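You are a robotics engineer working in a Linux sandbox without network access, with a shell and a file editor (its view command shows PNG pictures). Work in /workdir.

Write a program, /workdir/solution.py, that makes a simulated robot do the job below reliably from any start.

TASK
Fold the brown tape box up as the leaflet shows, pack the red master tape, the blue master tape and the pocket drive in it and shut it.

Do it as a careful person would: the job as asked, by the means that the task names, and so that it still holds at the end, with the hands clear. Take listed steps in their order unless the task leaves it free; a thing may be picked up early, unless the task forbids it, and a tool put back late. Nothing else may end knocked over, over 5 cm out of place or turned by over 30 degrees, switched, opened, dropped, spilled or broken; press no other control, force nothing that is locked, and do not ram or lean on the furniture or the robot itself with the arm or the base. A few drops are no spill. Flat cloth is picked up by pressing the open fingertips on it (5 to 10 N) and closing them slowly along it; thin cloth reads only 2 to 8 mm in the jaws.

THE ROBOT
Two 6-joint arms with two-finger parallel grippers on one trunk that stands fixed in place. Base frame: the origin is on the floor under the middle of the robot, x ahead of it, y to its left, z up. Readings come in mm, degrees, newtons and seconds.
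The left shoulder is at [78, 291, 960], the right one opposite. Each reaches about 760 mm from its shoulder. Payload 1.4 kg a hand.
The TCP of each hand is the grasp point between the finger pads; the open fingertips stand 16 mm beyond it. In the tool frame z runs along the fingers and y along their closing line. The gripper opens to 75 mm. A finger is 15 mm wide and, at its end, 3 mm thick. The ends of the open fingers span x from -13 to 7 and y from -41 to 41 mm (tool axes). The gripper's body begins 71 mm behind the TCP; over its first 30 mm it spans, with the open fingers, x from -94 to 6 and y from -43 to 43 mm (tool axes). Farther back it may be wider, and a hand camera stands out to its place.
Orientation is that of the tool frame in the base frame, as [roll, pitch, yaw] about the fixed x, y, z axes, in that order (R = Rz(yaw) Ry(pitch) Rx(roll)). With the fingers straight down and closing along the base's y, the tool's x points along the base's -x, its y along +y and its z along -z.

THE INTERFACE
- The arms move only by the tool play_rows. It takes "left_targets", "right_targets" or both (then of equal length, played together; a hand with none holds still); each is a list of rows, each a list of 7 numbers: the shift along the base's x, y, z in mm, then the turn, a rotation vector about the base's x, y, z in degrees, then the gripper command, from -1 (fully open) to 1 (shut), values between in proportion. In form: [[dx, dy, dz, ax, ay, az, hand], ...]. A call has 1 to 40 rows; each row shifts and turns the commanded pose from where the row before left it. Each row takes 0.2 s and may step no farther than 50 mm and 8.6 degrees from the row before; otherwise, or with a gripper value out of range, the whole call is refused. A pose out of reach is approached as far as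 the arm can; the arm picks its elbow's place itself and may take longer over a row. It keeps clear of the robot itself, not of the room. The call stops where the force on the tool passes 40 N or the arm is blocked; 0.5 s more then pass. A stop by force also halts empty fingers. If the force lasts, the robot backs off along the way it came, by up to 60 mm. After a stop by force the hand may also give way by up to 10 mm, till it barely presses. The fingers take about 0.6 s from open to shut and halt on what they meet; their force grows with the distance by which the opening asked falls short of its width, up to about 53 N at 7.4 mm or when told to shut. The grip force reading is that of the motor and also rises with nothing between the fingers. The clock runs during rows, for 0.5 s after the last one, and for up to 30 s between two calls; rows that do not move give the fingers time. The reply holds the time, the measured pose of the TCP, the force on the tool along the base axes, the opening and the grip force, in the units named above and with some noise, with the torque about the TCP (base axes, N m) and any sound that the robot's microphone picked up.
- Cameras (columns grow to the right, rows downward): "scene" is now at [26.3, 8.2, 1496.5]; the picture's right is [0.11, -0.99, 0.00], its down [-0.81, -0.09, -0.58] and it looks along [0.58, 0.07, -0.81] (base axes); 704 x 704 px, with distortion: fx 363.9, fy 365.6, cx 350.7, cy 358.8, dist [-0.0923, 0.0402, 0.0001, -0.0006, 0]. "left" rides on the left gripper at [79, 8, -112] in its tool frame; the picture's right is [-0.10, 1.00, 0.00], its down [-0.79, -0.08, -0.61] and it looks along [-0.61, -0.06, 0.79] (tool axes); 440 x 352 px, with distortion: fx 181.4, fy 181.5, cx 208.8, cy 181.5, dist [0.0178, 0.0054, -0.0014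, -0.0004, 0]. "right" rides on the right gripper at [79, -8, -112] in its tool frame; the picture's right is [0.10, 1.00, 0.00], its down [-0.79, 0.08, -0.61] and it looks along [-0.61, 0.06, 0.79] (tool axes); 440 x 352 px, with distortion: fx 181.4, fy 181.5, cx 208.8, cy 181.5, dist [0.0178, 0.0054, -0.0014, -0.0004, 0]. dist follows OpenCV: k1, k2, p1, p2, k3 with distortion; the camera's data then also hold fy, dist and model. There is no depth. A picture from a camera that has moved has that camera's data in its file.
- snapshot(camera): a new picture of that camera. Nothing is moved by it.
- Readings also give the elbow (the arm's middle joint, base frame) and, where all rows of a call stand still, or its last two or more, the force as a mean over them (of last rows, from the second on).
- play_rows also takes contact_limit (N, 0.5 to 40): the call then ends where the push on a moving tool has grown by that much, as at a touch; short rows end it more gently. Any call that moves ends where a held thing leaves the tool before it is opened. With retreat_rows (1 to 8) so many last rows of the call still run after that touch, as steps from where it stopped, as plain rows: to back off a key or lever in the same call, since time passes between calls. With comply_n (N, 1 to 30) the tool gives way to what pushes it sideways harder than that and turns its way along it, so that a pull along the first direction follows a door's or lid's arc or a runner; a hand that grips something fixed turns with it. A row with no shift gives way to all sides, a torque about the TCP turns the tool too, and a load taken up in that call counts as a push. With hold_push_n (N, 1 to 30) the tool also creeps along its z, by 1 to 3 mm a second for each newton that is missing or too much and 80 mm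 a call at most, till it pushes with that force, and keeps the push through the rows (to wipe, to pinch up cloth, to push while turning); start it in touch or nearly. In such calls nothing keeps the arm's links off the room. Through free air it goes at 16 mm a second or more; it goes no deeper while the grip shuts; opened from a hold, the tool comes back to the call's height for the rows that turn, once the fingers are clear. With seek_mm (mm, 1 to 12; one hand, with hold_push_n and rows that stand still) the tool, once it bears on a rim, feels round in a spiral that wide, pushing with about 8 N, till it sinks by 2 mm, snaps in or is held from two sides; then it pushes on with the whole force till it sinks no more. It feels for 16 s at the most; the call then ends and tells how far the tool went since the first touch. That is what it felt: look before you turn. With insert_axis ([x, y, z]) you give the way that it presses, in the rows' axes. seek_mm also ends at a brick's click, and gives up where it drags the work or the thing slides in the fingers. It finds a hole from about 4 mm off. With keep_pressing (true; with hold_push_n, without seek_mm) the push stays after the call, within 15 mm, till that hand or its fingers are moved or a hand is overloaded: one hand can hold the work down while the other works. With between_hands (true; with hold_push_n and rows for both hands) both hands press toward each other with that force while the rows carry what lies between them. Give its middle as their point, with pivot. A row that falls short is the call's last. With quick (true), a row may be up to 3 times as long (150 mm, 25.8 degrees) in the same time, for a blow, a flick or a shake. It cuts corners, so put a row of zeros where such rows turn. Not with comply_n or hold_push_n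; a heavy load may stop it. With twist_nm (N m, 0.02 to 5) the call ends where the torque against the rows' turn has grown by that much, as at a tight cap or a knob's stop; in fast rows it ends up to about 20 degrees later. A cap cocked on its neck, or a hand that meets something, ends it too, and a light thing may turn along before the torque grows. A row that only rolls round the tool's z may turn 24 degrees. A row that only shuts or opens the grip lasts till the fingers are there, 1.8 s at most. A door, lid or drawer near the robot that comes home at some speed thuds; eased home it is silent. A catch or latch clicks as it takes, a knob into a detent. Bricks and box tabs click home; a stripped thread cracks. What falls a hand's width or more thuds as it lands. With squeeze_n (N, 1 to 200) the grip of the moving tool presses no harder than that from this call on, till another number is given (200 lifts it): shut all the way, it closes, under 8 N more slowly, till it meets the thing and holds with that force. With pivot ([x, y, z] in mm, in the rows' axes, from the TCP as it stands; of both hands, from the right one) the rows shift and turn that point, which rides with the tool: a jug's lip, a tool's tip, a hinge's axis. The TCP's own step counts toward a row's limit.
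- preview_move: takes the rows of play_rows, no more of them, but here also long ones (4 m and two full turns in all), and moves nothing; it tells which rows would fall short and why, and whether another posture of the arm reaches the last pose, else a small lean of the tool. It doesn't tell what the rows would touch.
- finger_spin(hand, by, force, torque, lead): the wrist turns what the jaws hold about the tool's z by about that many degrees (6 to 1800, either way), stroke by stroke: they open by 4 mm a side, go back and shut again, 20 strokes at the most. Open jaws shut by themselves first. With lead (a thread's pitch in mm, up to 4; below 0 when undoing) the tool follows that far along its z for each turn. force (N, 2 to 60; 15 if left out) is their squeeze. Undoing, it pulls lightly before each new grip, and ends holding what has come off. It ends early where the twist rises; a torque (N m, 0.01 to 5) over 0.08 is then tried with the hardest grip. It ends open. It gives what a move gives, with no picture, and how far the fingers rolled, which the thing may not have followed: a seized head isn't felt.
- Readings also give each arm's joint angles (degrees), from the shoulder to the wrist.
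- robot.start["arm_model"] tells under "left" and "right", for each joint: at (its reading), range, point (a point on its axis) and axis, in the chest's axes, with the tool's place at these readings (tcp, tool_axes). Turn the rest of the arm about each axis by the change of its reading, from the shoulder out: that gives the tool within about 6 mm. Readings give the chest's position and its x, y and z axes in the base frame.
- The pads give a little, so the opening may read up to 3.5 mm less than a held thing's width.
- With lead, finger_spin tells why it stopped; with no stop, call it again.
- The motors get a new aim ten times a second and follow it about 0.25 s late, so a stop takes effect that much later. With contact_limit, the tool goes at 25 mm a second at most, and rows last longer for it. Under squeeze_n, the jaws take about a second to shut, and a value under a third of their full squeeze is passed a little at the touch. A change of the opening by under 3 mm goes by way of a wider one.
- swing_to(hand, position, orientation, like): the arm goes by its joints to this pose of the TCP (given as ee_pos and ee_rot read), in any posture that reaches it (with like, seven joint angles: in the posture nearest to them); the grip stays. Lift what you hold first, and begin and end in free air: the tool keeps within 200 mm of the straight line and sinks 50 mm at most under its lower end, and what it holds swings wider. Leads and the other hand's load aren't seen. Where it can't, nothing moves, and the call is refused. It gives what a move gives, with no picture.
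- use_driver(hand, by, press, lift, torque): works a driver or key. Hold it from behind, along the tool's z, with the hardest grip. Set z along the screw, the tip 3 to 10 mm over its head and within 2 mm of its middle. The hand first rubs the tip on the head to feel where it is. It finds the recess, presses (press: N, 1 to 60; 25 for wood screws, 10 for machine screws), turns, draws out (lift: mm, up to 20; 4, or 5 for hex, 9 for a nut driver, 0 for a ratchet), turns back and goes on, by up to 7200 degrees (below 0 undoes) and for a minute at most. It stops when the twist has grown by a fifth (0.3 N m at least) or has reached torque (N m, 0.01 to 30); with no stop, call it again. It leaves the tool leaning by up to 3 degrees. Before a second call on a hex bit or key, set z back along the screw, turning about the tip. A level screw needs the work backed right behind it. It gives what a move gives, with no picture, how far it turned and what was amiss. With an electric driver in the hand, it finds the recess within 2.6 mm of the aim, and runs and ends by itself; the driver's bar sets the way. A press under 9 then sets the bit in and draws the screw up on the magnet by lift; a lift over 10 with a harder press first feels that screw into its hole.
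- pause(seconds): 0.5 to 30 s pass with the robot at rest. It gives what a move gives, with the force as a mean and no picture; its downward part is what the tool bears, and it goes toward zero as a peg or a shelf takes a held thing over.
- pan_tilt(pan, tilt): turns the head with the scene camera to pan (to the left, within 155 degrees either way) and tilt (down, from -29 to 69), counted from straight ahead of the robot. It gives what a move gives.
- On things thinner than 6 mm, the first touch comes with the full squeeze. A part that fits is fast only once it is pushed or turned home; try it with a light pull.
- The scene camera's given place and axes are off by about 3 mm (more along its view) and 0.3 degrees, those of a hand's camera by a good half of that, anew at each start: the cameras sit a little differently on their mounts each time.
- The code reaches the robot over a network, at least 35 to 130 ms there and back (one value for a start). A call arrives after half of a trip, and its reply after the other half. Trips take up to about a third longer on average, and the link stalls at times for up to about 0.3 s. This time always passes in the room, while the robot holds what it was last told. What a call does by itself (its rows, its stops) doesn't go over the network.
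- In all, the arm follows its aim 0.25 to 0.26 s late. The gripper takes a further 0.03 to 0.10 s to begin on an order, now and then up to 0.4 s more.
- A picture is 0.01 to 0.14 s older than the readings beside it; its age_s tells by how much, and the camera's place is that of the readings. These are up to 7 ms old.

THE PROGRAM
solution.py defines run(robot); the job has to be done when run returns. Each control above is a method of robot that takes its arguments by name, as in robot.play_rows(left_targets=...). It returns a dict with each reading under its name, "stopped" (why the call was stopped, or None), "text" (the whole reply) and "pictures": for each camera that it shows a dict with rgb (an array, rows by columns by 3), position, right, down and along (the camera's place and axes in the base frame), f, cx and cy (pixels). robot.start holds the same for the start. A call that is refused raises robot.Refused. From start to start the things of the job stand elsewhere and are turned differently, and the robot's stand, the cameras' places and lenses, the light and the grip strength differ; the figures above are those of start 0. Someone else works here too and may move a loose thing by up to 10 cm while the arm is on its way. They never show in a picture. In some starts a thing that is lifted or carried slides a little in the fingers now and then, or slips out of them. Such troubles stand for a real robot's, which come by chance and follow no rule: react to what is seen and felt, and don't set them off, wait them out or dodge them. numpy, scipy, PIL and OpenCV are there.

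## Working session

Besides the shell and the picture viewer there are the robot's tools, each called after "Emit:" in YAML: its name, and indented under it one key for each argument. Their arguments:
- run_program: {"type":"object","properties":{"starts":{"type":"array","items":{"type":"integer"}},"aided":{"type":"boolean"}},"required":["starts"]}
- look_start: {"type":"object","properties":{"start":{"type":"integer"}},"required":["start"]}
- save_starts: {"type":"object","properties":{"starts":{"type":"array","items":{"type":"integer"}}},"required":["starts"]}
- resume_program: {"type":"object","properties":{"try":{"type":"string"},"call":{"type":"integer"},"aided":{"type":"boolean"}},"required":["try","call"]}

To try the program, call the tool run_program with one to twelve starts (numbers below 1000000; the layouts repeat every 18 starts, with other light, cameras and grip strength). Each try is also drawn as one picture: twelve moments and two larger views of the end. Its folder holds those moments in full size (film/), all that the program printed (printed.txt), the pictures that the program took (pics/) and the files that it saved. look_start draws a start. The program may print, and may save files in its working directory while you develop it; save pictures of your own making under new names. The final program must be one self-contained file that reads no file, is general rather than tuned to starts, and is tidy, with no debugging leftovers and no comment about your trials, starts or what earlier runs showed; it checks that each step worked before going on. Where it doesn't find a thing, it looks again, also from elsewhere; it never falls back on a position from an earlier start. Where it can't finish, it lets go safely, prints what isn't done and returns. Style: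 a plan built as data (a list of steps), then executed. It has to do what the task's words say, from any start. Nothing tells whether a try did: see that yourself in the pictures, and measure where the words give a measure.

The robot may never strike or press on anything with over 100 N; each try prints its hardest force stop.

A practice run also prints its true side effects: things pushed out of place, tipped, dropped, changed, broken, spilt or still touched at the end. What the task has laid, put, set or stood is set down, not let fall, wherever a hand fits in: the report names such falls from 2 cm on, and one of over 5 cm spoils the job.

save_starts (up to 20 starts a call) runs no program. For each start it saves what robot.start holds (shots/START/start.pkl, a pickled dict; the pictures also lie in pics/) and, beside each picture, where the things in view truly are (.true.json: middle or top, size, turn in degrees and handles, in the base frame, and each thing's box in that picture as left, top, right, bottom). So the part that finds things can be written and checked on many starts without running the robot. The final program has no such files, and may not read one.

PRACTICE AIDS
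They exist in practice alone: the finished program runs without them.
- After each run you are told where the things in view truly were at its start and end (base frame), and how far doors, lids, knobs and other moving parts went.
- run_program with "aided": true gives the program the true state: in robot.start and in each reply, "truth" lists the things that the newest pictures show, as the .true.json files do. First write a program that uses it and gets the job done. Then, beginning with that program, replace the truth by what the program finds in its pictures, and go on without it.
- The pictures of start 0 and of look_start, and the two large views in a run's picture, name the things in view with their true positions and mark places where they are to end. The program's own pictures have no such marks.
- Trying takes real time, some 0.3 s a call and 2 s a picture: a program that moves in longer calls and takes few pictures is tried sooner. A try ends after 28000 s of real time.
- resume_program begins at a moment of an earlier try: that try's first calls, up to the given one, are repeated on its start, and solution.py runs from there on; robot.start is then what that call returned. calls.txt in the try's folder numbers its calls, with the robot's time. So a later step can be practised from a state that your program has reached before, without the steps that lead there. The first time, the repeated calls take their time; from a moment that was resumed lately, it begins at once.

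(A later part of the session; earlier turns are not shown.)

```bash
cd /workdir && cat src/p6_fold.py
```

```text
# ---------------------------------------------------------------- folding panels up

PUSH, SEAT, LOW, STEEP = 20.0, 13.0, 20.0, 52.0
# For each panel: a place on its crease, its width, the hand's spin, and the hand's greatest leans in lifting it and in pressing it over.
PINCHES = {"far side": ((91.5, 10, 0), 51.5, -90, (53, 48)), "near side": ((-91.5, -10, 180), 51.5, -90, (53, 48)),
           "far wing": ((86.5, 255, 0), 43.5, -90, (53, 35)), "near wing": ((-86.5, 255, 180), 43.5, -90, (43, 35)),
           "flap": ((-20, 331, 90), 40.0, 0, (53, 35))}


def rest_angle(bend):
    """The angle to which a crease springs back."""
    return 0.63 * (bend - 14)


class Pinch:
    """Folds a panel with one hand: one fingertip presses the card inside the crease, the other takes the panel's edge."""

    def __init__(self, job, crease):
        self.job, self.rig, self.hand, self.crease = job, job.rig, "left", crease
        self.bias, self.slips, self.relief = 0.0, 0, 0.0
        self.spot, self.span, self.spin, self.leans = PINCHES[crease]

    def goal(self, inset, tilt, width, order, push=0.0, inward=0.0, outer=0.0, height=0.0, box=None, **timing):
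        """The inner fingertip stands inset from the crease; the hand leans inward by tilt."""
        box, push = box or self.job.box, min(push, max(SEAT, push - self.relief))
        frame, upright = box.child(*self.spot), box.axes @ rz(self.spin) @ DOWN
        out, along = frame.axes[:, 0], frame.axes[:, 1]
        tips = [fingertip(side * np.sign(upright[:, 1] @ out), width) for side in (-1, 1)]
        return Goal(frame.at(-inset, 0, height), turn(-tilt * along) @ upright, order, tips[0],
                    [(tips[0], -push * Z - inward * out), (tips[1], -outer * Z)], **timing)

    def lookout(self, angle):
        """From where the hand's camera tells best how steep the panel stands."""
        return self.goal(15 if angle < STEEP else 60, 0, OPEN, OPEN, height=72)

    def lean(self, box, steep=False):
        """How far the hand can lean in a stroke on a low or a steep panel with the box at a place; 0 if it cannot work there."""
        can = lambda inset, tilt, width, push: self.rig.exerts(self.hand, self.goal(inset, tilt, width, width, push, box=box))
        if not all(can(inset, -3, OPEN, push) for inset in (19, 50) for push in (0, PUSH)):
            return 0.0
        return next((tilt for tilt in np.arange(self.leans[steep], 26, -2.0)
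                     if (steep or can(21, tilt, 50, 12)) and can(50, tilt if steep else min(tilt, 35), 30, PUSH + 2)), 0.0)

    def station(self):
        """The pose of the box for this panel, far enough from the robot's body to leave some room for slipping."""
        poses = [self.job.station(self.crease) + shift * X for shift in range(0, 61, 4)]
        return next((pose for pose in poses if self.lean(on_table(pose - 14 * X))), poses[0])

    def well_placed(self, station):
        box = self.job.box
        on_desk = min(box.child(*self.spot).origin[0] - 4, box.at(0, 70)[0] - 30) > self.job.desk_edge
        near = np.all(np.abs(box.origin[:2] - station[:2]) < (50, 75))
        return on_desk and near and self.lean(box) >= max(27, self.lean(on_table(station)) - 6)

    def width_for(self, inset, bend, tilt):
        """The opening at which the outer finger holds the panel at an angle, by its edge or, farther on, by its face."""
        if bend <= 90 + tilt:
            return self.span * cosd(bend - tilt) + inset * cosd(tilt) + 1.5 * sind(bend - 2 * tilt)
        return (inset * sind(bend) + 1.5 * cosd(bend) + 1.5) / sind(bend - tilt)

    def stroke(self, angle, final):
        """Bends a panel on from the angle at which it stands; gives the angles at which it may stand afterwards."""
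        inset = min(22 + angle / 2, self.span + 2, OPEN - 6 - self.span * cosd(angle) - 6 * np.clip((angle - 15) / 30, 0, 1))
        inset = min(inset, 20.0) if angle < LOW else inset
        tilt = max(27.0, self.lean(self.job.box, bool(angle >= STEEP)) - self.relief)
        self.seat(inset, 4.0 * (angle < 8))
        outcomes = (self.pry if angle < LOW else self.lift if angle < STEEP else self.press_over)(angle, inset, tilt, final)
        self.leave(inset if angle >= LOW else 8.0)
        return outcomes

    def seat(self, inset, outer):
        """Stands the inner fingertip on the card; where it lands amiss, it is raised and aimed anew."""
        rig, hand, crease = self.rig, self.hand, self.job.box.child(*self.spot)
        at = lambda height, push=0.0, **more: self.goal(inset + self.bias, -3, OPEN, OPEN, push, height=height, **more)
        rig.aim(hand, at(72), at(28, pace=16.0), at(14, pace=7.0), squeeze=200)
        for tries_left in (2, 1, 0):
            rig.go(hand, at(0, pace=5.0), at(0, SEAT, outer=outer, rows=3))
            miss = crease.local(rig.where(hand, at(0).point))[0] + inset
            self.seated = (round(miss), round(self.bias), 2 - tries_left)  # DEV
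            if abs(miss) < 3.5 or not tries_left:
                return
            rig.go(hand, at(0, rows=2), at(16, pace=8.0))
            self.bias = np.clip(self.bias + 0.8 * miss, -9, 9)
            rig.go(hand, at(14, rows=2))

    def pry(self, angle, inset, tilt, _):
        """Pinches a flat panel's edge and raises it by leaning the hand; after each slip the fingertips bear on harder."""
        rig, hand, reach, order = self.rig, self.hand, self.span * cosd(angle) - 2, 24.0
        push, inward = PUSH + min(6, 1.5 * self.slips), min(6.5, 3.5 + self.slips)
        shut = self.goal(inset, -3, inset + reach, order, push - 3, inward - 2, 3.0 * (angle < 8))
        rig.goal[hand] = rig.goal[hand].but(opening=order)
        rig.go(hand, shut.but(rows=3), shut.but(rows=1), squeeze=10)
        slack = np.clip(rig.width(hand) - reach, 0, 26)
        inset = -self.job.box.child(*self.spot).local(rig.where(hand, self.goal(0, 0, rig.width(hand), order).point))[0]
        trace = ['%.0f/%.0f' % (slack, inset)]  # DEV

        def leaning(lean):
            late = np.interp(lean, (24, 45), (0, 1))
            return self.goal(inset - 0.6 * late * slack, lean, reach + (1 - late) * slack, order,
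                             push + late * (12 - push), inward * (1 - 0.7 * late), pace=6.8)
        for leans, squeeze in (((-3, 7, 16), 12), ((24, (24 + tilt) / 2, tilt, tilt, tilt), 14)):
            rig.go(hand, *map(leaning, leans), squeeze=squeeze)
            trace.append('w%.0f F%s a%.0f' % (rig.width(hand), rig.force(hand).round().astype(int), REC.truth.get(self.crease, {}).get('now', 0)))  # DEV
            held = rig.width(hand) > order + 6
            if not held:
                break
        if held:
            rig.go(hand, leaning(tilt).but(rows=10))
        self.slips += not held
        say('  pry from %.0f tilt %.0f:' % (angle, tilt), *trace, self.seated, REC.angles())  # DEV
        rig.goal[hand] = self.goal(inset - 0.6 * slack, leans[-1], rig.width(hand), rig.width(hand), 10)
        return rest_angle(tilt + angle + 6) + vec(0, -8, 8) if held else vec(angle + 4, angle + 14)

    def lift(self, angle, inset, tilt, final):
        """Squeezes a slanting panel's edge lightly and raises it by leaning the hand; the jaws follow it as it comes up."""
        rig, hand, way = self.rig, self.hand, []
        order = max(6.0, self.width_for(inset, min(final, 148), tilt))
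        shut = self.goal(inset, -3, inset + self.span * cosd(angle), order, SEAT, 1)
        rig.goal[hand] = rig.goal[hand].but(opening=order)
        rig.go(hand, shut.but(rows=3), shut.but(rows=1), squeeze=11)
        w0 = rig.width(hand)  # DEV
        for lean in np.linspace(-3, tilt, 2 + int(tilt / 8)):
            bend = lean + np.degrees(np.arcsin(min(0.96, sind(angle) + inset / self.span * sind(lean))))
            way.append(self.goal(inset, lean, self.width_for(inset, bend, lean), order, np.interp(lean, (10, 40), (18, 12)), 1, pace=6.8))
        rig.go(hand, way[0].but(rows=2), *way[1:], way[-1].but(rows=3), squeeze=11)
        rig.go(hand, way[-1].but(rows=10))
        rig.goal[hand] = self.goal(inset, tilt, rig.width(hand), rig.width(hand), 10)
        say('  lift from %.0f tilt %.0f: w %.0f>%.0f' % (angle, tilt, w0, rig.width(hand)), self.seated, REC.angles())  # DEV
        if rig.width(hand) > order + 6:
            bend = tilt + max(10, np.degrees(np.arccos(min(1, (rig.width(hand) + 4) / self.span))))
            return 0.6 * (bend - 13) + vec(0, -8, 8)
        return vec(angle + 4, angle + 14, 72)

    def press_over(self, angle, inset, tilt, final):
        """Pushes a steep panel over to final degrees with the outer finger."""
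        rig, hand, way = self.rig, self.hand, []
        for bend in np.r_[np.linspace(angle + 10, 75 + tilt, 5), np.linspace(min(final, 90 + tilt), final, 4)]:
            lean = np.clip(bend - 65, 0, tilt)
            width = min(OPEN, self.width_for(inset, bend, lean))
            way.append(self.goal(inset, lean, width, width - 1, PUSH - 1, 4.5, pace=7.0))
        rig.go(hand, *way, squeeze=16)
        rig.go(hand, way[-1].but(rows=20))
        say('  over from %.0f tilt %.0f w %.0f/%.0f' % (angle, tilt, rig.width(hand), way[-1].opening), self.seated, rig.force(hand).round(), REC.angles())  # DEV
        rest = max(angle, rest_angle(final - 5))
        return np.linspace(rest, angle, 1 + int(np.ceil((rest - angle) / 10)))

    def leave(self, inset):
        """Opens the jaws as the hand comes upright, so that the panel springs back freely."""
        tilt = np.degrees(np.arccos(-self.rig.goal[self.hand].axes[2, 2]))
        self.rig.go(self.hand, self.goal(inset, tilt / 2, OPEN, OPEN, 6.0, rows=6, pace=11.0),
                    self.goal(inset, 0, OPEN, OPEN, rows=2, pace=14.0), self.goal(inset, -3, OPEN, OPEN, height=9),
                    self.goal(inset, -3, OPEN, OPEN, height=72), squeeze=200)


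def bend_ears_back(job, side):
    """A side that is pressed over brings its ears down on the blank, which bends them back a little."""
    for name in EARS:
        if PANELS[name][0] == side:
            job.eyes.folded(name, -6, 5.0)


def fold_panel(job, crease, target, final):
    """Bends a panel over, stroke by stroke and in the end to final degrees, until it stays at an angle when let go.

    After a stroke that was stopped, the next ones push and lean a little less.
    """
    pinch, eyes = Pinch(job, crease), job.eyes
    station, full_strokes = pinch.station(), 0
    for _ in range(24):
        bring_box(job, station, lambda: pinch.well_placed(station))
        if crease not in job.guesses[0]:
            job.guesses = [{crease: max(0.0, eyes.angle(crease))}]
        lookout = job.guesses[0][crease]
        job.approach(pinch.hand, lambda: pinch.lookout(lookout), from_above=True)
        angle = max(0.0, eyes.angle(crease))
        if angle >= target - 3 * max(0, full_strokes - 1):
            return
        if pinch.lean(job.box):
            try:
                outcomes = pinch.stroke(angle, final + 3 * min(2, full_strokes))
                full_strokes += angle >= STEEP
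                if angle >= STEEP:
                    bend_ears_back(job, crease)
            except Stopped as error:
                say('  stopped', str(error)[20:70], REC.angles())  # DEV
                outcomes, pinch.relief = np.arange(angle, 92, 10.0), min(6.0, pinch.relief + 2)
            job.expect(*[{crease: outcome} for outcome in outcomes])
    raise Trouble("the %s does not stay up" % crease)


# For each ear: the signs of its x and y, how far it is turned, and the least angle at which it has to stay.
EARS = {"far back ear": (1, 1, 173, 85), "near back ear": (-1, 1, 165, 85), "far front ear": (1, -1, 152, 76), "near front ear": (-1, -1, 152, 76)}


def fold_ears(job):
    """Turns the ears in, one hand holding the blank down, and once more those that spring back too far."""
    for more, leeway in ((0, 0), (6, 0), (6, 8), (0, 8)):
        names = [name for name, (*_, least) in EARS.items() if job.eyes.angle(name) < least - leeway]
        say('  ears', {SHORT[name]: round(job.eyes.angle(name)) for name in EARS}, REC.angles())  # DEV
        if not names:
            return
        bring_box(job, job.station("walls"))
        hold_down(job, "right", -190, 17, 42)
        for name in names:
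            side, end, target, _ = EARS[name]
            fold_ear(job, name, side, end, target + more)
        lift_off(job.rig, "right", 50)
        job.overview()
    raise Trouble("the ears do not stay in")


def fold_ear(job, crease, side, end, target):
    """Grips an ear and turns it round its crease; side and end are the signs of its x and y."""
    rig, hand = job.rig, "left"
    sense, arm = side * end, 46.0 if side > 0 or end > 0 else 34.0

    def goal(angle, opening, height=28.0):
        place = vec(side * 92, end * 93.5, height) + rz(sense * angle) @ Y * end * arm
        return Goal(job.box.at(*place), job.box.axes @ rz(sense * (angle - 90)) @ DOWN, opening, pace=16.0)
    start, rest = job.eyes.angle(crease) - 4, min(91, rest_angle(target))
    first = next((angle for angle in np.arange(start, 95, 3.0) if rig.reaches(hand, goal(angle, 0))), None)
    if first is None:
        raise Trouble("the %s is out of reach" % crease)
    wide = min(OPEN, 44 + 1.6 * (first - start))
    job.approach(hand, lambda: goal(first, wide, 72))
    job.expect(*[{crease: angle} for angle in np.arange(rest, min(start, 0) - 26, -12.0)])
    rig.go(hand, goal(first, wide, 72), goal(first, wide))
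    for way in ([goal(first, 0).but(rows=3), goal(first, 0).but(rows=2)],
                [*[goal(angle, 0) for angle in np.linspace(first, target, 15)], goal(target, 0).but(rows=14)]):
        rig.go(hand, *way)
        say('  ear %.0f %.0f' % (start, first), rig.width(hand), REC.angles())  # DEV
        if rig.width(hand) < 0.8:
            raise Trouble("the %s is not in the jaws" % crease)
    rig.go(hand, *[goal(angle, 0) for angle in np.linspace(target, rest + 4, 5)[1:]], goal(rest, 26).but(rows=2), goal(rest, 26, 72).but(pace=25.0))
    job.guesses = [{}]
    job.eyes.folded(crease, rest, 5.0)


# ---------------------------------------------------------------- the front wall

FLEX = 0.3      # mm that a fingertip gives way for each newton, unseen by the readings


def follow(job, hand, goals, gain=0.15, most=8.0, sideways=1.0, near=7.0):
    """Goes through goals one call at a time and adds force where the hand lags behind."""
    rig, extra = job.rig, np.zeros(3)
    for goal in goals:
        for _ in range(3):
            rig.go(hand, goal.but(force=goal.force + extra))
            lag = (goal.place + FLEX * (goal.force + extra) - rig.where(hand, goal.point)) * vec(sideways, sideways, 1)
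            tell(job, hand, 'f%s' % (job.box.axes.T @ extra)[1:].round())  # DEV
            if rig.width(hand) > goal.opening + 10:
                raise Trouble("card is jammed in the jaws")
            extra = np.clip(extra + gain * lag, -most, most)
            if np.linalg.norm(lag) < near:
                break


WALL_TOP = vec(-10, -97, 52.5)
FRONT_LOCKED = {"front wall": 90, "wall top": 82, "inner wall": 98, "near front ear": 90, "far front ear": 90}
FRONT_SPRUNG = [{"front wall": wall, "wall top": top, "inner wall": inner}
                for wall, top, inner in ((51, 45, 50), (51, 34, 72), (51, 45, 10), (51, 5, 5), (68, 22, 3), (30, 5, 5), (28, 10, 72))]


def is_locked(job):
    return all(job.eyes.angle(crease) > FRONT_LOCKED[crease] - 16 for crease in ("front wall", "wall top", "inner wall"))


def fold_front(job):
    """Stands the front wall up and rolls the inner wall down over the ears until its tabs lock."""
    rig, eyes = job.rig, job.eyes
    if not is_locked(job):
        bring_box(job, job.station("walls"))
        wall, bent = eyes.angle("front wall"), eyes.angle("wall top") + eyes.angle("inner wall")
        if wall < 15:
            raise_front(job)
        hold_square(job)
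        if bent > 78:
            catch_front(job, wall)
        else:
            bent = max(0.0, bent) * (wall >= 15)
            stand_front(job, wall, bent)
        if bent > 78 or bend_over(job, bent):
            lock_front(job)
        leave_front(rig)
        rig.go("left", rig.goal["left"].eased())
        rig.go("left", rig.goal["left"].but(opening=OPEN, rows=2), squeeze=200)
        lift_off(rig, "left", 70)
        job.overview()
    if is_locked(job):
        press_front(job)
        job.expect(FRONT_LOCKED, *FRONT_SPRUNG)
        job.overview()
    if not is_locked(job):
        raise Trouble("the inner wall did not lock")
    for crease in ("wall top", "inner wall"):
        eyes.pin(crease, FRONT_LOCKED[crease])


def hold_square(job):
    """One left fingertip holds the base down while the other finger holds the near side upright, as a stop for the front wall."""
    def goal(height, width, push=0.0, **timing):
        axes = job.box.axes @ rx(-18) @ rz(-90) @ DOWN
        inner = fingertip(np.sign(axes[:, 1] @ job.box.axes[:, 0]), width)
        return Goal(job.box.at(-35, 45, height), axes, width, inner, [(inner, -push * Z)], **timing)
    job.approach("left", lambda: goal(72, OPEN), least=0.33)
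    job.rig.go("left", goal(72, OPEN), goal(12, OPEN, pace=16.0), goal(1, OPEN, pace=6.0), goal(1, OPEN, 22, rows=4))
    job.rig.go("left", goal(1, 58, 22, rows=4).but(opening=46), goal(1, 58, 22, rows=3).but(opening=46), squeeze=8)
    tell(job, 'left', 'square')  # DEV


def raise_front(job):
    """The left hand lifts the box by an ear so that the right one gets under the inner wall."""
    rig = job.rig
    grip = lambda height, opening, roll=0: Goal(job.box.at(-64, -95.5, height), job.box.axes @ ry(roll) @ DOWN, opening)
    under = lambda y, z: Goal(job.box.at(-10, y, z), job.box.axes @ rx(52) @ DOWN, 0, pace=16.0)
    job.approach("right", lambda: under(-222, 60))
    job.approach("left", lambda: grip(72, 36))
    rig.move(left=[grip(28, 36), grip(28, 0).but(rows=3), grip(58, 0, 9).but(pace=10.0)], right=[under(-222, 9)])
    tell(job, 'left', 'lifted')  # DEV
    rig.go("right", under(-188, 12).but(pace=9.0))
    tell(job, 'right', 'under')  # DEV
    rig.go("left", grip(44, 0, 5).but(pace=8.0), grip(44, 30, 5).but(rows=2), grip(84, 30))
    job.eyes.folded("front wall", 4, 5.0)
    job.eyes.moved(spread=10.0)


def upright_from(angle):
    """The direction, in the box's frame, of a front wall that is raised by an angle."""
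    return vec(0, -cosd(angle), sind(angle))


def pushing_front(job, wall, direction, lean, width, force, lever):
    """The inner fingertip on the inner wall, which points along direction, with the front wall at the angle wall."""
    point, normal = fingertip(1, width + 3), upright_from(min(direction, 125) + 90)
    top = vec(-10, -97, 1.5) + 51 * upright_from(wall) + 2.5 * upright_from(wall + min(90, 1.5 * (direction - wall)))
    return Goal(job.box.at(*(top + lever * upright_from(direction) - 3 * normal)), job.box.axes @ rx(lean) @ DOWN, width, point,
                [(point, force * job.box.axes @ normal)], pace=12.0)


def stand_front(job, wall, bent):
    """Raises the front wall by the inner wall; where that is bent from it already, it is pushed close to the crease."""
    closer, firmer = np.interp(bent, (20, 50), (0, 10)), np.interp(bent, (20, 50), (0, 1.5))
    stages = [pushing_front(job, angle, angle + bent, lean, width, 3 + firmer, lever - closer) for angle, lean, width, lever in
              ((8, 52, 0, 34), (20, 52, 0, 32), (32, 48, 0, 30), (44, 42, 0, 28), (56, 35, 10, 26), (68, 35, 30, 25), (80, 35, 50, 24))
              if angle > wall - 14]
    if wall >= 15:
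        outside = stages[0].eased().but(place=stages[0].place - 55 * job.box.axes[:, 1], pace=20.0)
        job.approach("right", lambda: outside.but(place=outside.place + 40 * Z), height=100.0)
        job.rig.go("right", outside)
    job.expect(FRONT_LOCKED, *FRONT_SPRUNG)
    job.rig.go("right", *stages)
    follow(job, "right", [pushing_front(job, 90, 90 + bent, 35, 62, 4 + firmer, 24 - closer)], 0.3, sideways=0.0, near=3.5)


def bend_over(job, bent):
    """Cranks the inner wall over the ears, pushing square to it wherever it has got to; says whether it lies level.

    The fingertip stays close to the wall's top, or else the inner crease gives way first and the tabs end too high.
    At the end it slides out toward the tabs. The first push, against the ears, tells where the wall truly stands.
    """
    rig, box = job.rig, job.box
    tip = lambda: box.local(rig.where("right", rig.goal["right"].point))
    rig.go("right", rig.goal["right"].but(force=rig.goal["right"].force + 2 * box.axes @ upright_from(180 + bent), rows=3))
    rise = tip()[2] - WALL_TOP[2]
    felt = np.clip(tip()[1] - WALL_TOP[1] - (rise * sind(bent + 5) - 4) / cosd(bent + 5), -12, 12)
    error = 4 + (felt - 4) * cosd(bent) ** 2
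    hinge, moment, outward, last = WALL_TOP + error * Y, 170.0, 0.0, 0.0
    job.eyes.state[POSE][:2] += 0.7 * error * box.axes[:2, 1]
    say('  hinge error %.0f' % error)  # DEV
    for _ in range(18):
        _, y, z = tip() - hinge
        radius, angle = np.hypot(y, z), atan2d(z, -y) % 360
        direction = angle + np.degrees(4 / radius)
        tell(job, 'right', 'd%.0f r%.0f m%.0f o%.0f' % (direction, radius, moment, outward))  # DEV
        if direction > 194 or (direction > 180 and radius > 31):
            return radius < 55
        wanted = np.interp(direction, (160, 180), (26, 37))
        moment, last = moment + 35 * (direction < min(last + 4, 180)), direction
        outward = np.clip(0.5 * outward + 0.3 * (wanted - radius), -2, 7)
        push = min(moment / radius, np.interp(direction, (170, 185), (12, 7)))
        width = np.interp(direction, (112, 188), (62, 52))
        point = fingertip(1, width + 3)
        place = hinge + (radius + np.clip(wanted - radius, -4, 8)) * upright_from(min(angle + 13, 183))
        force = push * upright_from(direction + 95) + outward * upright_from(direction + 5)
        rig.go("right", Goal(box.at(*place), box.axes @ rx(np.interp(direction, (90, 180), (35, 9))) @ DOWN, width, point,
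                             [(point, box.axes @ force)], pace=8.0, rows=2))
    return False


def catch_front(job, wall):
    """Pushes a front wall that has sprung back upright again with the outer finger, the other one over the inner wall."""
    def pushing(angle, force, lift=0.0):
        outer, normal = fingertip(-1, 58), vec(0, sind(angle), cosd(angle))
        place = vec(-10, -97 - 39 * cosd(angle) - lift, 1.5 + 39 * sind(angle) + lift) - 2 * normal
        return Goal(job.box.at(*place), job.box.axes @ rx(np.interp(angle, (50, 90), (48, 22))) @ DOWN, 58, outer,
                    [(outer, force * job.box.axes @ normal)], pace=12.0)
    job.approach("right", lambda: pushing(wall, 0, 40), height=100.0)
    job.expect(FRONT_LOCKED, *FRONT_SPRUNG)
    job.rig.go("right", pushing(wall, 0, 40), pushing(wall - 8, 0))
    follow(job, "right", [pushing(angle, 6) for angle in np.linspace(wall, 90, 4)[1:]], sideways=0.5)


def lock_front(job):
    """Presses the inner wall down, then shuts the jaws on both walls and rocks them until the tabs drop into their slots."""
    rig, box = job.rig, job.box
    if sabotage(1): return  # DEV

    def closing(width, height, push, lean):
        outer, inner = fingertip(-1, width), fingertip(1, width)
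        return Goal(box.at(-10, -99, height), box.axes @ rx(lean) @ DOWN, width, outer, [(inner, -push * Z), (outer, 2 * box.axes @ Y)], pace=8.0)
    follow(job, "right", [closing(*stage) for stage in ((44, 38, 8, 8), (35, 24, 8, 5), (28, 14, 5, 2), (20, 10, 3, 0))], sideways=0.0)
    if sabotage(2): return  # DEV
    shut, clicks = closing(9, 10, 0, 0).but(opening=0), rig.clicks
    for _ in range(4):
        rig.go("right", shut.but(rows=3), shut.but(rows=5), squeeze=200)
        tell(job, 'right', 'shut')  # DEV
        if rig.clicks > clicks or rig.width("right") > 25:
            break
        for lean in (-6, -12, 6):
            rig.go("right", closing(9, 10, 0, lean).but(opening=0, force=-8 * Z, rows=4), squeeze=24)
    rig.go("right", shut.but(rows=3), squeeze=10)


def leave_front(rig):
    loose = rig.goal["right"].eased().about(TIP)
    loose = loose.but(opening=max(26, min(OPEN, rig.width("right") + 14)))
    rig.go("right", loose, loose.but(place=vec(*loose.place[:2], TABLE + 118), pace=25.0, rows=1), squeeze=200)
    tell(JOB, 'right', 'off')  # DEV


def press_front(job):
    """Presses the inner wall home with the flank of the shut fingers."""
    goal = lambda height: Goal(job.box.at(-10, -81, height), job.box.axes @ rx(48) @ DOWN, 0)
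    job.approach("right", lambda: goal(80))
    pressing = goal(48).but(force=job.box.axes @ vec(0, -4, -24), rows=5)
    job.rig.go("right", goal(80), goal(58).but(pace=10.0), goal(48).but(pace=5.0), pressing, pressing.but(rows=12))
    tell(job, 'right', 'top')  # DEV
    lift_off(job.rig, "right", 35)
    job.eyes.moved()
```

```bash
cd /workdir && cat src/p7_items.py src/p8_lid.py src/p9_plan.py
```

```text
# ---------------------------------------------------------------- the things to pack

GRIP_HEIGHT = 6.0
SPARE_SPOTS = [vec(x, y) for x in range(300, 470, 20) for y in range(-230, -500, -20)]
DRAGS = [length * vec(cosd(way), sind(way)) for length in (35, 60, 90, 125) for way in range(0, 360, 15)]
PAD_SIDE = -200.0       # behind the mat and to the right of this y the desk bears a raised pad


def grasp_of(job, pose):
    """The grasp from above that the right hand can take of a thing at a pose, if any."""
    x, y, yaw = pose
    grasps = [Goal(vec(x, y, TABLE + GRIP_HEIGHT), rz(wrap(yaw, 180) + spin) @ DOWN, OPEN) for spin in (0, -180, 180)]
    return next((goal for goal in grasps if x > 265 and job.rig.reaches("right", goal, 8)), None)


def crowding(job, name, spot):
    """By how much a thing at a spot would come too near the blank, the other things, the desk's edge and the pad."""
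    outside = vec(job.desk_edge + MAT_DEPTH - 8 - spot[0], spot[1] - PAD_SIDE)
    pad = np.linalg.norm(np.maximum(outside, 0)) + 2 * min(outside.max(), 0)
    lacks = [55 - gap_to_box(job, spot), 2 * (job.desk_edge + 65 - spot[0]), 55 - pad]
    lacks += [112 - np.linalg.norm(spot - pose[:2]) for other, pose in job.items.items() if other != name and other not in job.packed]
    return np.maximum(lacks, 0).sum()


def spare_spot(job, name):
    """A free place on the desk, well within the right hand's reach."""
    return min(SPARE_SPOTS, key=lambda spot: crowding(job, name, spot) + max(0, 80 - gap_to_box(job, spot))
               + 0.08 * np.linalg.norm(spot - job.items[name][:2]))


def gap_to_box(job, spot):
    """How far a spot lies outside the flat blank."""
    x, y, _ = job.box.local(vec(*spot[:2], TABLE))
    return min(np.hypot(max(abs(x) - half, 0), max(front - y, y - 371, 0)) for half, front in ((143, -154), (93, -208)))


def in_the_way(job, name):
    x, y, _ = job.items[name]
    return gap_to_box(job, (x, y)) < 62 or not grasp_of(job, job.items[name]) or (y > -175 and abs(x - job.station("walls")[0]) < 215)


def sight(job, name, goal):
    """Hovers over a thing and looks; says whether it lies where it was taken to be. In doubt the head's camera decides."""
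    hover, expected = goal.but(place=vec(*goal.place[:2], TABLE + 75)), job.items[name]
    job.rig.travel(right=hover)
    view = job.eyes.take("right")
    score, found = job.eyes.refine(view, name, expected, 32.0)
    check_item(job, view, name, score, found)  # DEV
    if score > (0.33 if alike(found, expected, 15) else 0.58):
        job.items[name] = found
        return alike(found, expected, 20)
    job.find_items()
    job.rig.travel(right=hover)
    return alike(job.items[name], expected, 8)


def alike(pose, other, reach):
    return np.linalg.norm(pose[:2] - other[:2]) < reach and abs(wrap(pose[2] - other[2], 180)) < 1.6 * reach


def touching(job, spot, height=THICK, elbow=15):
    """The right hand's shut fingertips over a spot of the desk."""
    place = vec(*spot[:2], TABLE + height)
    return Goal(place, ry(12) @ DOWN, 0) if spot[0] < 300 else fingertips_on(job.rig, "right", place, elbow)


def drag_cost(job, name, shift):
    crowded = [crowding(job, name, job.items[name][:2] + share * shift) for share in np.linspace(0.2, 1, 5)]
    return max(crowded) + np.mean(crowded) + 0.1 * np.linalg.norm(shift)


def drag_item(job, name):
    """Presses a fingertip on a thing and drags it to where it can be grasped, or toward there."""
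    pose = job.items[name]

    def short(shift):
        spot = pose[:2] + shift
        within = all(grasp_of(job, pose + np.append(shift + more * unit(shift), turned)) for more, turned in ((-14, -6), (-14, 6), (22, 0)))
        return 0 if within else max(5, np.linalg.norm(spot - shoulder("right")[:2]) - 485, 295 - spot[0])
    useful = [shift for shift in DRAGS if short(shift) <= max(0, short(vec(0, 0)) - 45)] or DRAGS
    shift = min(useful, key=lambda shift: 2 * short(shift) + drag_cost(job, name, shift))
    slide_item(job, name, touching(job, pose[:2] - 11 * unit(shift)), shift, 15.0)


def hook_item(job, name):
    """Draws a thing in by its far edge with the slanting finger, since the outstretched arm presses too lightly to drag it.

    The stroke is so short that a finger that slips stays on top of the thing.
    """
    pose = job.items[name]
    inward = atan2d(*(shoulder("right") - pose)[1::-1])
    way = min((vec(cosd(inward + off), sind(inward + off)) for off in (0, -12, 12)), key=lambda way: round(drag_cost(job, name, 45 * way)))
    half = 0.5 / np.max(np.abs(way @ rz(pose[2])[:2, :2]) / ITEMS[name])
    starts = [touching(job, pose[:2] - back * way, THICK - 3, 4) for back in np.arange(half + 12, 0, -3)]
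    start = next((goal for goal in starts if job.rig.reaches("right", goal, 4)), starts[-1])
    say('  hook half %.0f back %.0f lean %.0f' % (half, np.linalg.norm(start.place[:2] - pose[:2]), np.degrees(np.arccos(-start.axes[2, 2]))))  # DEV
    slide_item(job, name, start, way * (np.linalg.norm(start.place[:2] - pose[:2]) + half - 18), 7.0)


def slide_item(job, name, start, shift, push):
    job.rig.go("right", start.but(place=start.place + 35 * Z, rows=3))
    say('  drag', name, job.items[name].round(), shift.round())  # DEV
    slide(job.rig, "right", start, vec(*shift, 0), push, 0.45)
    job.items[name] = job.items[name] + vec(*shift, 0)
    job.find_items()
    say('  dragged', name, job.items[name].round(), [(t['centre'], t['yaw'], t['tilt']) for t in REC.items if np.hypot(*(job.items[name][:2] - t['centre'][:2])) < 60])  # DEV


def draw_in(job, name):
    """Brings a thing that is too far or too near to be grasped some way into reach."""
    if sight(job, name, touching(job, job.items[name]).but(opening=OPEN)):
        far = np.linalg.norm(job.items[name][:2] - shoulder("right")[:2]) > 640
        (hook_item if far else drag_item)(job, name)


def pick_up(job, name):
    """Grasps a thing and lifts it a little; says whether that was done."""
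    rig, grasp = job.rig, grasp_of(job, job.items[name])
    if grasp is None:
        draw_in(job, name)
        return False
    grasp = sight(job, name, grasp) and grasp_of(job, job.items[name])
    if not grasp:
        return False
    rig.aim("right", grasp.but(place=grasp.place + 36 * Z), grasp.but(place=grasp.place + 20 * Z, pace=8.0))
    rig.go("right", grasp.but(pace=8.0), grasp.but(rows=1))
    shut = grasp.but(opening=0)
    rig.go("right", shut, shut.but(rows=4))
    tell(job, 'right', 'grasp')  # DEV
    if abs(rig.width("right") - ITEMS[name][1] + 1) > 5:
        job.misled[name] += [job.items[name]] * (rig.width("right") < 10)
        rig.go("right", grasp.but(rows=3), grasp.but(place=grasp.place + 40 * Z))
        job.find_items()
        return False
    rig.carrying = name
    rig.go("right", shut.but(place=grasp.place + 24 * Z, pace=10.0))
    return True


def carry(job, name, goal):
    """Carries the thing that is held low over the desk, in case it slips, but well clear of the box and the other things."""
    way = np.linspace(job.rig.where("right")[:2], goal.place[:2], 12)
    crosses = any(np.linalg.norm(way - pose[:2], axis=1).min() < 105 for other, pose in job.items.items() if other != name)
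    job.rig.travel(74.0 if gap_to_box(job, way[0]) == 0 else 48.0 if crosses else 30.0, right=goal)


def set_down(job, name, goal):
    """Lowers the thing that is held until it rests, and lets go; if it hangs askew, a light grip lets it settle."""
    rig, loose = job.rig, goal.but(opening=ITEMS[name][1] + 7)
    short = lambda: rig.where("right")[2] - goal.place[2]
    if rig.width("right") < 30:
        raise Trouble("the %s slipped out of the hand" % name)
    rig.go("right", goal.but(place=goal.place + 10 * Z, pace=14.0), goal.but(pace=6.0), goal.but(force=-1.0 * Z, rows=2))
    tell(job, 'right', 'put')  # DEV
    if 7 < short() < 32:
        rig.go("right", goal.but(force=-2.0 * Z, rows=8), squeeze=3)
        tell(job, 'right', 'settled')  # DEV
    if short() > 15:
        raise Trouble("the %s came down on something" % name)
    rig.carrying = None
    rig.go("right", loose.but(rows=3), loose.but(place=goal.place + 66 * Z, pace=14.0), squeeze=200)


def put_aside(job, name):
    goal = Goal(vec(*spare_spot(job, name), TABLE + GRIP_HEIGHT), DOWN, 0)
    carry(job, name, goal.but(place=goal.place + 24 * Z))
    set_down(job, name, goal)
    job.items[name] = vec(*goal.place[:2], 0)
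    job.find_items()


def clear_desk(job):
    """Puts the things that lie on the blank, or where it will be worked on, aside."""
    job.find_items()
    for _ in range(16):
        if job.rig.carrying:
            put_aside(job, job.rig.carrying)
        names = [name for name in ITEMS if in_the_way(job, name)]
        if not names:
            return
        pick_up(job, min(names, key=lambda name: job.items[name][0]))
    raise Trouble("the things could not be put aside")


def lies_at(job, name, pose):
    """Whether a thing shows at a pose, to the right hand's camera or else to the head's."""
    view = job.eyes.take("right")
    score, found = job.eyes.refine(view, name, pose, 24.0)
    check_item(job, view, name, score, found)  # DEV
    return score > 0.33 or job.eyes.refine(job.overview(), name, pose, 24.0)[0] > 0.25


def pack(job, name, x, y, spin):
    """Lays a thing at its place in the box; one that is still in the hand from a failed attempt is grasped anew."""
    rig = job.rig
    if rig.carrying:
        job.find_items()
        put_aside(job, name)
    bring_box(job, job.station("packing"))
    job.find_items()
    if not any(pick_up(job, name) for _ in range(8)):
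        raise Trouble("the %s could not be picked up" % name)
    put = lambda y, height: Goal(job.box.at(x, y, height), job.box.axes @ rz(spin) @ DOWN, 0)
    if job.box.local(rig.where("right"))[1] < -150:
        carry(job, name, put(-190, 30))
    job.approach("right", lambda: put(y, 74), height=74.0)
    rig.go("right", put(y, 74))
    set_down(job, name, put(y, CARD + GRIP_HEIGHT))
    job.eyes.moved(spread=2.0)
    job.items[name] = vec(*put(y, 0).place[:2], job.eyes.pose[2] + spin)
    if not lies_at(job, name, job.items[name]):
        raise Trouble("the %s is not to be seen in the box" % name)
    job.packed.append(name)
    say('  packed', name, [np.r_[(rz(-REC.truth['']['yaw']) @ (vec(*t['centre']) - REC.truth['']['centre'])), wrap(t['yaw'] - REC.truth['']['yaw'], 180)].round() for t in REC.items] if REC.truth else '')  # DEV


# ---------------------------------------------------------------- the lid

LID_SHUT = {"back wall": 90, "lid": 90, "flap": 90}
LID_SPRUNG = [{"back wall": wall, "lid": lid, "flap": 66} for wall, lid in ((88, 76), (86, 58), (68, 52), (50, 46), (50, 12), (12, 0))]
LOW_HINGE, TOP_HINGE = (96, 1.5), (96, 52.5)


def on_lid(box, hinge, lever, angle, lean, force=0.0, **timing):
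    """The shut left fingertips on the outside of the lid, which points along an angle from a hinge."""
    along, normal = vec(0, cosd(angle), sind(angle)), vec(0, -sind(angle), cosd(angle))
    return Goal(box.at(*(vec(-10, *hinge) + lever * along - 4 * normal)), box.axes @ rx(-lean) @ DOWN, 0, TIP,
                [(TIP, force * box.axes @ normal)], **{"pace": 20.0, **timing})


def shoehorn(box, lean, force=3.0, back=0.0, opening=40.0, **timing):
    """The right hand's inner finger laid over the front wall, as a ramp for the flap; back draws it out along its length."""
    pad = fingertip(1, opening) - 8 * Z
    axes = box.axes @ rx(lean) @ DOWN
    return Goal(box.at(0, -89.5, 54) - back * axes[:, 2], axes, opening, pad, [(pad, force * box.axes @ vec(0, -0.35, -0.94))], **timing)


def shut_lid(job):
    """Swings the lid over, leads the flap in behind the front wall and presses the lid home."""
    rig, eyes = job.rig, job.eyes
    if eyes.angle("lid") < 83:
        station = job.station("lid")
        bring_box(job, station, lambda: eyes.angle("lid") > 30 and np.all(np.abs(eyes.pose - station) < (35, 35, 12)))
        if eyes.angle("back wall") + eyes.angle("lid") < 120:
            raise_lid(job)
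        else:
            reach_lid(job)
        tuck_lid(job)
        job.overview()
        keep(job, eyes.take('scene'), tag='lid')  # DEV
    if eyes.angle("lid") < 83 or eyes.angle("back wall") < 82:
        raise Trouble("the lid does not stay shut")


def raise_lid(job):
    """The right hand holds the front wall while the left one gets behind the lid and pushes it up."""
    rig, eyes = job.rig, job.eyes
    clamp = lambda height, opening: Goal(job.box.at(0, -94, height), job.box.axes @ DOWN, opening, pace=16.0)
    job.approach("right", lambda: clamp(75, 30))
    rig.go("right", clamp(75, 30), clamp(32, 30), clamp(32, 0).but(rows=3), clamp(32, 0).but(force=-6 * Z, rows=3), squeeze=16)
    tell(job, 'right', 'clamp')  # DEV
    wall, slope = eyes.angle("back wall"), eyes.angle("back wall") + eyes.angle("lid")
    if slope < 25:
        lift_lid(job)
        box = job.box
        way = [on_lid(box, LOW_HINGE, *stage) for stage in ((287, 32, 25), (266, 7, 46), (205, 8, 60))]
    else:
        start = max(8, min(wall, slope) - 25)
        job.approach("left", lambda: on_lid(job.box, LOW_HINGE, 275, start, 42), height=300.0)
        job.expect(LID_SHUT, *LID_SPRUNG)
        box = job.box
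        way = [on_lid(box, LOW_HINGE, 200, start, 55)]
    rig.go("left", *way)
    tell(job, 'left', 'under')  # DEV
    rig.go("left", *[on_lid(box, LOW_HINGE, 205, angle, lean, 1) for angle, lean in ((20, 60), (35, 60), (50, 55), (65, 50), (80, 45), (92, 40))
                     if angle > slope - 40], on_lid(box, TOP_HINGE, 155, 105, 35, 1.5), on_lid(box, TOP_HINGE, 152, 118, 30, 1.5))
    tell(job, 'left', '118')  # DEV
    rig.go("right", clamp(32, 30).but(rows=3), shoehorn(box, 10, 0, -8).but(place=box.at(0, -85, 54), pace=10.0), shoehorn(box, 30, 1, pace=14.0), squeeze=200)


def lift_lid(job):
    """Lifts the flat lid by its flap, so that it stays a little off the desk."""
    flap = job.eyes.angle("flap")

    def by_flap(angle, opening, out=16.0):
        place = vec(-20, *LOW_HINGE) + rx(angle) @ vec(0, 235 + out * cosd(flap), out * sind(flap))
        return Goal(job.box.at(*place), job.box.axes @ rx(angle + flap - 90) @ DOWN, opening, pace=20.0)
    job.approach("left", lambda: by_flap(0, 44, 70))
    job.expect(LID_SHUT, *LID_SPRUNG)
    job.rig.go("left", by_flap(0, 44, 70), by_flap(0, 44), by_flap(0, 0).but(rows=3), *[by_flap(angle, 0) for angle in (10, 20, 30, 42, 55)],
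               by_flap(55, 0).but(rows=12))
    tell(job, 'left', 'flap up')  # DEV
    job.rig.go("left", *[by_flap(angle, 0) for angle in (42, 30, 20)], by_flap(20, 40).but(rows=2), by_flap(20, 40, 65))
    tell(job, 'left', 'flap off')  # DEV


def reach_lid(job):
    """Brings both hands to a lid that has sprung back and stands over the box."""
    rig, slope = job.rig, job.eyes.angle("back wall") + job.eyes.angle("lid")
    job.approach("right", lambda: shoehorn(job.box, 55, 0, 45), height=100.0)
    rig.travel(260.0, left=on_lid(job.box, TOP_HINGE, 152, slope - 22, 25))
    job.expect(LID_SHUT, *LID_SPRUNG)
    rig.go("right", shoehorn(job.box, 55, 0, 45).but(place=shoehorn(job.box, 55, 0, 45).place + 5 * Z), shoehorn(job.box, 55, 0).but(place=job.box.at(0, -87, 58)))


def tuck_lid(job):
    rig, box = job.rig, job.box
    lid = lambda angle, force, **timing: on_lid(box, TOP_HINGE, 152, angle, 25, force, **timing)
    rig.go("right", shoehorn(box, 55, pace=14.0), shoehorn(box, 55, rows=2))
    tell(job, 'right', 'horn')  # DEV
    slope = atan2d(*(box.local(rig.where("left")) - (0, *TOP_HINGE))[:0:-1])
    rig.go("left", *[lid(angle, 2.0, pace=14.0) for angle in np.linspace(min(slope, 150), 160, 5)[1:]], lid(160, 2.0, rows=2))
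    tell(job, 'left', '160')  # DEV
    keep(job, job.eyes.take('right'), tag='lid')  # DEV
    rig.move(right=[shoehorn(box, 40, 5, pace=10.0), shoehorn(box, 24, 5, pace=10.0), shoehorn(box, 24, 5, rows=2)], left=[lid(160, 4.0, rows=2)])
    tell(job, 'right', 'swept')  # DEV
    keep(job, job.eyes.take('right'), tag='lid')  # DEV
    follow(job, "left", [lid(angle, force, pace=6.0) for angle, force in ((165, 5), (170, 7), (174, 9))], 0.3, sideways=0.0, near=6.0)
    tell(job, 'right', 'tucked')  # DEV
    keep(job, job.eyes.take('right'), tag='lid')  # DEV
    rig.go("right", shoehorn(box, 34, 2, pace=8.0), shoehorn(box, 40, 0, 14, pace=6.0), shoehorn(box, 45, 0, 60))
    tell(job, 'right', 'out')  # DEV
    rig.go("left", lid(178, 9, pace=6.0), lid(180, 14, rows=4), lid(180, 14, rows=10))
    tell(job, 'left', 'press')  # DEV
    lift_off(rig, "left", 60)
    tell(job, 'left', 'off')  # DEV
    keep(job, job.eyes.take('right'), tag='lid')  # DEV


# ---------------------------------------------------------------- the plan

PLAN = [
    ("find the box", survey),
    ("put the things aside", clear_desk),
    ("fold up the far side", fold_panel, "far side", 82, 153),
    ("fold up the near side", fold_panel, "near side", 78, 153),
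    ("fold in the ears", fold_ears),
    ("roll and lock the front wall", fold_front),
    ("fold up the far wing", fold_panel, "far wing", 84, 158),
    ("fold up the near wing", fold_panel, "near wing", 84, 158),
    ("fold up the flap", fold_panel, "flap", 60, 126),
    ("pack the red tape", pack, "red tape", 39, -36, 90),
    ("pack the blue tape", pack, "blue tape", -39, -36, 90),
    ("pack the pocket drive", pack, "pocket drive", -5, 47, 0),
    ("press the front wall home", press_front),
    ("shut the lid", shut_lid),
]
ATTEMPTS = 6


def attempt(job, action, arguments):
    """Does one step; after a trouble it clears the hands, looks anew and tries again. Gives the last trouble, if any."""
    trouble = None
    for _ in range(ATTEMPTS):
        try:
            if trouble:
                job.rig.back_off()
                job.overview()
            action(job, *arguments)
            return None
        except (Trouble, job.rig.robot.Refused) as error:
            trouble = error
            print("trouble:", error)
            say('TROUBLE', str(error)[:150], REC.angles())  # DEV
    return trouble


def run(robot):
    job = Job(robot)
    globals()['JOB'] = job  # DEV
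    for index, (title, action, *arguments) in enumerate(PLAN):
        say('=====', title, 't=%.0f' % job.rig.reading['time'], REC.angles())  # DEV
        trouble = attempt(job, action, arguments)
        if trouble and GO_ON: continue  # DEV
        if trouble:
            job.rig.back_off()
            print("Not done: %s (%s)." % ("; ".join(step[0] for step in PLAN[index:]), trouble))
            return
    print("The box is folded, packed and shut.")
```

```bash
cd /workdir && cat src/zz_dev.py dev/mk.sh dev/ed.py dev/tidy.py; sed -n 205,245p src/p4_eyes.py
```

```text
# ================================================================ DEV
import pickle, time, os, glob, traceback
np.set_printoptions(suppress=True, precision=1, linewidth=220)
CAL={'left':vec(0.04,0.14,0.42,2.73,0.65,1.93,0.03,0.23,0.31,22.4,.6,2.7),'right':vec(-0.15,-0.11,-0.79,1.62,0.16,1.13,0.03,0.25,0.72,8.9,.4,2.1)}
NAMES={'right side':'far side','left side':'near side','right front ear':'far front ear','left front ear':'near front ear','right back ear':'far back ear','left back ear':'near back ear','right lid wing':'far wing','left lid wing':'near wing','lid flap':'flap'}
SHORT={'far side':'fS','near side':'nS','far front ear':'fFE','near front ear':'nFE','far back ear':'fBE','near back ear':'nBE','far wing':'fW','near wing':'nW','flap':'fl','front wall':'FW','wall top':'WT','inner wall':'IW','back wall':'BW','lid':'lid'}
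class Rec:
    def __init__(s,r,n0=0):
        s._r=r; s.start=r.start; s.Refused=r.Refused; s.n0=n0; s.log=[('start',{},{k:v for k,v in r.start.items() if k!='pictures'})]; s.f=open('log.txt','w'); s.truth={}; s.told={}; s.views=[]; s.items=[]; s.fresh=set(); s.see(r.start)
    def see(s,o):
        T=o.get('truth') or []
        if T: s.fresh=set(); s.items=[t for t in T if 'box' not in t['name']] or s.items
        for t in T:
            n=t['name'].replace('brown tape box','').strip(); n=NAMES.get(n,n); s.truth[n]=t; s.fresh.add(n)
    def __getattr__(s,n):
        def f(**k):
            t0=time.time(); o=getattr(s._r,n)(**k); o['wall']=time.time()-t0; s.log.append((n,k,{a:b for a,b in o.items() if a!='pictures'})); s.see(o); return o
        return f
    def n(s): return s.n0+len(s.log)-1
    def p(s,*a): print('#%d'%s.n(),*a,file=s.f,flush=True)
    def save(s): s.p('wall %.0f'%sum(l[2].get('wall',0) for l in s.log),'sim',max(l[2].get('time') or 0 for l in s.log)); pickle.dump(s.log,open('log.pkl','wb')); DRY or [pickle.dump(s.views[i:i+20],open('views%02d.pkl'%(i//20),'wb')) for i in range(0,len(s.views),20)]
    def angles(s):
        b=s.truth.get('')
        if not b or 'centre' not in b: return ''
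        
        t='box(%d,%d,%d)%d/%d '%(*b['centre'][:2],b['centre'][2]-751,b['yaw'],b['tilt']);old,s.lastbox=s.__dict__.get('lastbox'),t
        return (t if t!=old else '')+' '.join('%s=%.0f'%(SHORT[k],t['now']) for k,t in s.truth.items() if k in SHORT and k in s.fresh and s.news(k,t))
    def news(s,k,t):
        if abs(t.get('now',0)-s.told.get(k,0))<1.5: return False
        s.told[k]=t.get('now',0);return True
REC=None
try: RUN=int(os.path.basename(os.getcwd())[:3]);START=int(os.getcwd().split('start')[-1])
except ValueError: RUN=START=0
def say(*a): REC.p(*a)
def tell(job,hand,tag='',frame=None):
    rig=job.rig;f=frame or job.box;g=rig.goal[hand]
    say(tag,hand[0],'want',f.local(g.place).round().astype(int),'is',f.local(rig.where(hand,g.point)).round().astype(int),'F',(f.axes.T@rig.force(hand)).round().astype(int),'w%.0f'%rig.width(hand),REC.angles(),[l[:60] for l in rig.reading['text'].split('\n') if not l.startswith(('left','right','time','chest','head','stop'))] or '')
SAB={}
def sabotage(k):
    if SAB.get(START)==k: SAB.pop(START);say('SABOTAGE',k);return True
AIMS=False;DRY=False;GO_ON=False;OVERRIDE=False;STOP=99
def keep(job,view,**k):
    if not DRY: REC.views.append(dict(n=REC.n(),cam=view.camera,pic=view.picture,joints=view.joints,openings=view.openings,laden=view.laden,state=job.eyes.state.copy(),cov=job.eyes.covariance.astype('f'),truth={n:t['now'] if 'now' in t else (t.get('centre'),t.get('yaw')) for n,t in REC.truth.items()},items=REC.items,**k))
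def check(job,view,found,guesses,tag=''):
    tag=tag or next(iter(guesses[0]),'');E=job.eyes;keep(job,view,found=found,tag=tag,guesses=guesses,prior=job.eyes.before);b=REC.truth.get('');L=getattr(E,'last',((0,0),0,0));txt=''
    if b:
        d=E.pose-vec(*b['centre'][:2],b['yaw']);bad={n:t['now'] for n,t in REC.truth.items() if n in SHORT and 'now' in t and n in REC.fresh and abs(E.angle(n)-t['now'])>(3 if n==tag else 9)}
        txt='d%s '%d+' '.join('%s:%.0f/%.0f'%(SHORT[n],E.angle(n),a) for n,a in bad.items())
        if OVERRIDE:
            for n,a in bad.items():
                if abs(E.angle(n)-a)>6 and (n!=tag or OVERRIDE>1): E.folded(n,a,2.)
            if OVERRIDE>1 and np.abs(d).max()>22: E.state[:3]-=d
    if (tag in CREASES and view.camera!='scene' and (not b or tag in bad)) or not found or (b and (set(bad)-{tag} or np.abs(d).max()>9)) or min(L[0])<.6: say('look',view.camera[0],'' if found else 'FAILED',tag,'%.0f'%E.angle(tag) if tag in CREASES else '','%.2f %.2f s%.0f n%d'%(*L[0],L[1],L[2]),txt)
def check_item(job,view,name,score,pose):
    keep(job,view,item=name,score=score,pose=pose);T=[t for t in REC.items if ('drive' in t['name'])==('drive' in name)];e=''
    if T: t=min(T,key=lambda t:np.hypot(*(pose[:2]-t['centre'][:2])));e=np.r_[pose[:2]-t['centre'][:2],wrap(pose[2]-t['yaw'],180)]
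    if view.camera!='scene' or score<.48 or (T and np.abs(e).max()>11): say('item',view.camera[0],name,'%.2f'%score,pose.round(),e)
def safe(f):
    def g(*a,**k):
        try: f(*a,**k)
        except Exception: say('HOOK',traceback.format_exc()[-200:])
    return g
check,check_item,tell=safe(check),safe(check_item),safe(tell)
real_run=run
def run(robot):
    global REC
    REC=Rec(robot);del PLAN[STOP:]
    try: real_run(REC)
    except Exception: say('Traceback '+traceback.format_exc()[-900:])
    finally: say('END',REC.angles());REC.save()
_doubt=Eyes.doubt
def doubt(self,*a): _doubt(self,*a);self.before=(self.state.copy(),self.covariance.astype('f'))
Eyes.doubt=doubt
#!/bin/bash
# mk.sh 'python overrides'
cd /workdir/src; cat p[0-9]*.py zz_dev.py > ../solution.py; echo "$1" >> ../solution.py; python3 -m py_compile ../solution.py
def sub(f,a,b,n=1):
    s=open(f).read(); assert a in s,(f,a); open(f,'w').write(s.replace(a,b,n))
def between(f,a,b,new):
    s=open(f).read(); i=s.index(a); j=s.index(b,i) if b else len(s); open(f,'w').write(s[:i]+new+s[j:])
S='/workdir/src/';C=S+'p1_core.py';R=S+'p2_rig.py';B=S+'p3_box.py';Ey=S+'p4_eyes.py';J=S+'p5_job.py';F=S+'p6_fold.py';I=S+'p7_items.py';L=S+'p8_lid.py';P=S+'p9_plan.py';D=S+'zz_dev.py'
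import glob,re,subprocess,ast
src=''.join(open(f).read() for f in sorted(glob.glob('/workdir/src/p[0-9]*.py')))
out=''.join(l for l in src.splitlines(True) if not l.rstrip().endswith('# DEV'))
ast.parse(out);open('/workdir/solution.py','w').write(out)
for w in ('say(','tell(','check(','check_item','keep(','REC','JOB','DEV','AIMS','GO_ON'): assert w not in out,w
print(len(out.splitlines()),'lines; longest',max(map(len,out.splitlines())))
        self.rig.wait(0.5)
        return View(camera, self.rig.robot.snapshot(camera=camera)["pictures"][camera], self.rig)

    def camera(self, view, state=None):
        """Where a view's camera truly is."""
        state = self.state if state is None else state
        frame = view.given
        if view.camera in HANDS:
            q = view.joints[view.camera]
            read, true = Frame(*forward(view.camera, q)[:2]), Frame(*true_pose(view.camera, q, state[ARM[view.camera]]))
            mount = frame.seen_from(read)
            frame = Frame(true.at(*mount.origin), true.axes @ mount.axes)
        return frame.nudged(state[MOUNT[view.camera]])

    def hidden(self, view):
        """The part of a view that the robot itself covers."""
        mask, camera = view.blank_mask(), self.camera(view)
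        if view.camera == "scene":
            view.paint(mask, camera.local(np.array([(x, y, 960) for x in (-40, 130) for y in np.linspace(-360, 360, 7)])))
        for hand in HANDS:
            errors = self.state[ARM[hand]]
            tcp, axes, joints, _ = forward(hand, bent(hand, view.joints[hand], errors))
            tool = Frame(tcp + errors[9:12], axes).seen_from(camera)
            parts = gripper_parts(view.openings[hand], view.laden[hand])
            if hand != view.camera:
                parts.append(np.vstack([vec(85, 0, -118) + 28 * CUBE, vec(-10, 0, -135) + 14 * CUBE]))
                for a, b, radius in zip(joints[1:4], joints[2:5], (48, 42, 42)):
                    ends = camera.local(np.array([a, b]) + errors[9:12])
                    view.paint(mask, np.vstack([end + radius * CUBE for end in np.linspace(*ends, 4)]))
            for part in parts:
                view.paint(mask, tool.world(part))
        return cv2.dilate(mask, np.ones((5, 5), np.uint8))

    def outline(self, view, angles=None):
        return Outline(view, self.camera(view).seen_from(self.box), self.state[ANGLES] if angles is None else angles,
                       self.hidden(view))

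    def trust_head(self):
        """Takes the head's camera as the reference from now on."""
        for index in range(MOUNT["scene"].start, MOUNT["scene"].stop):
            self.expect(index, self.state[index], 0.01)
```

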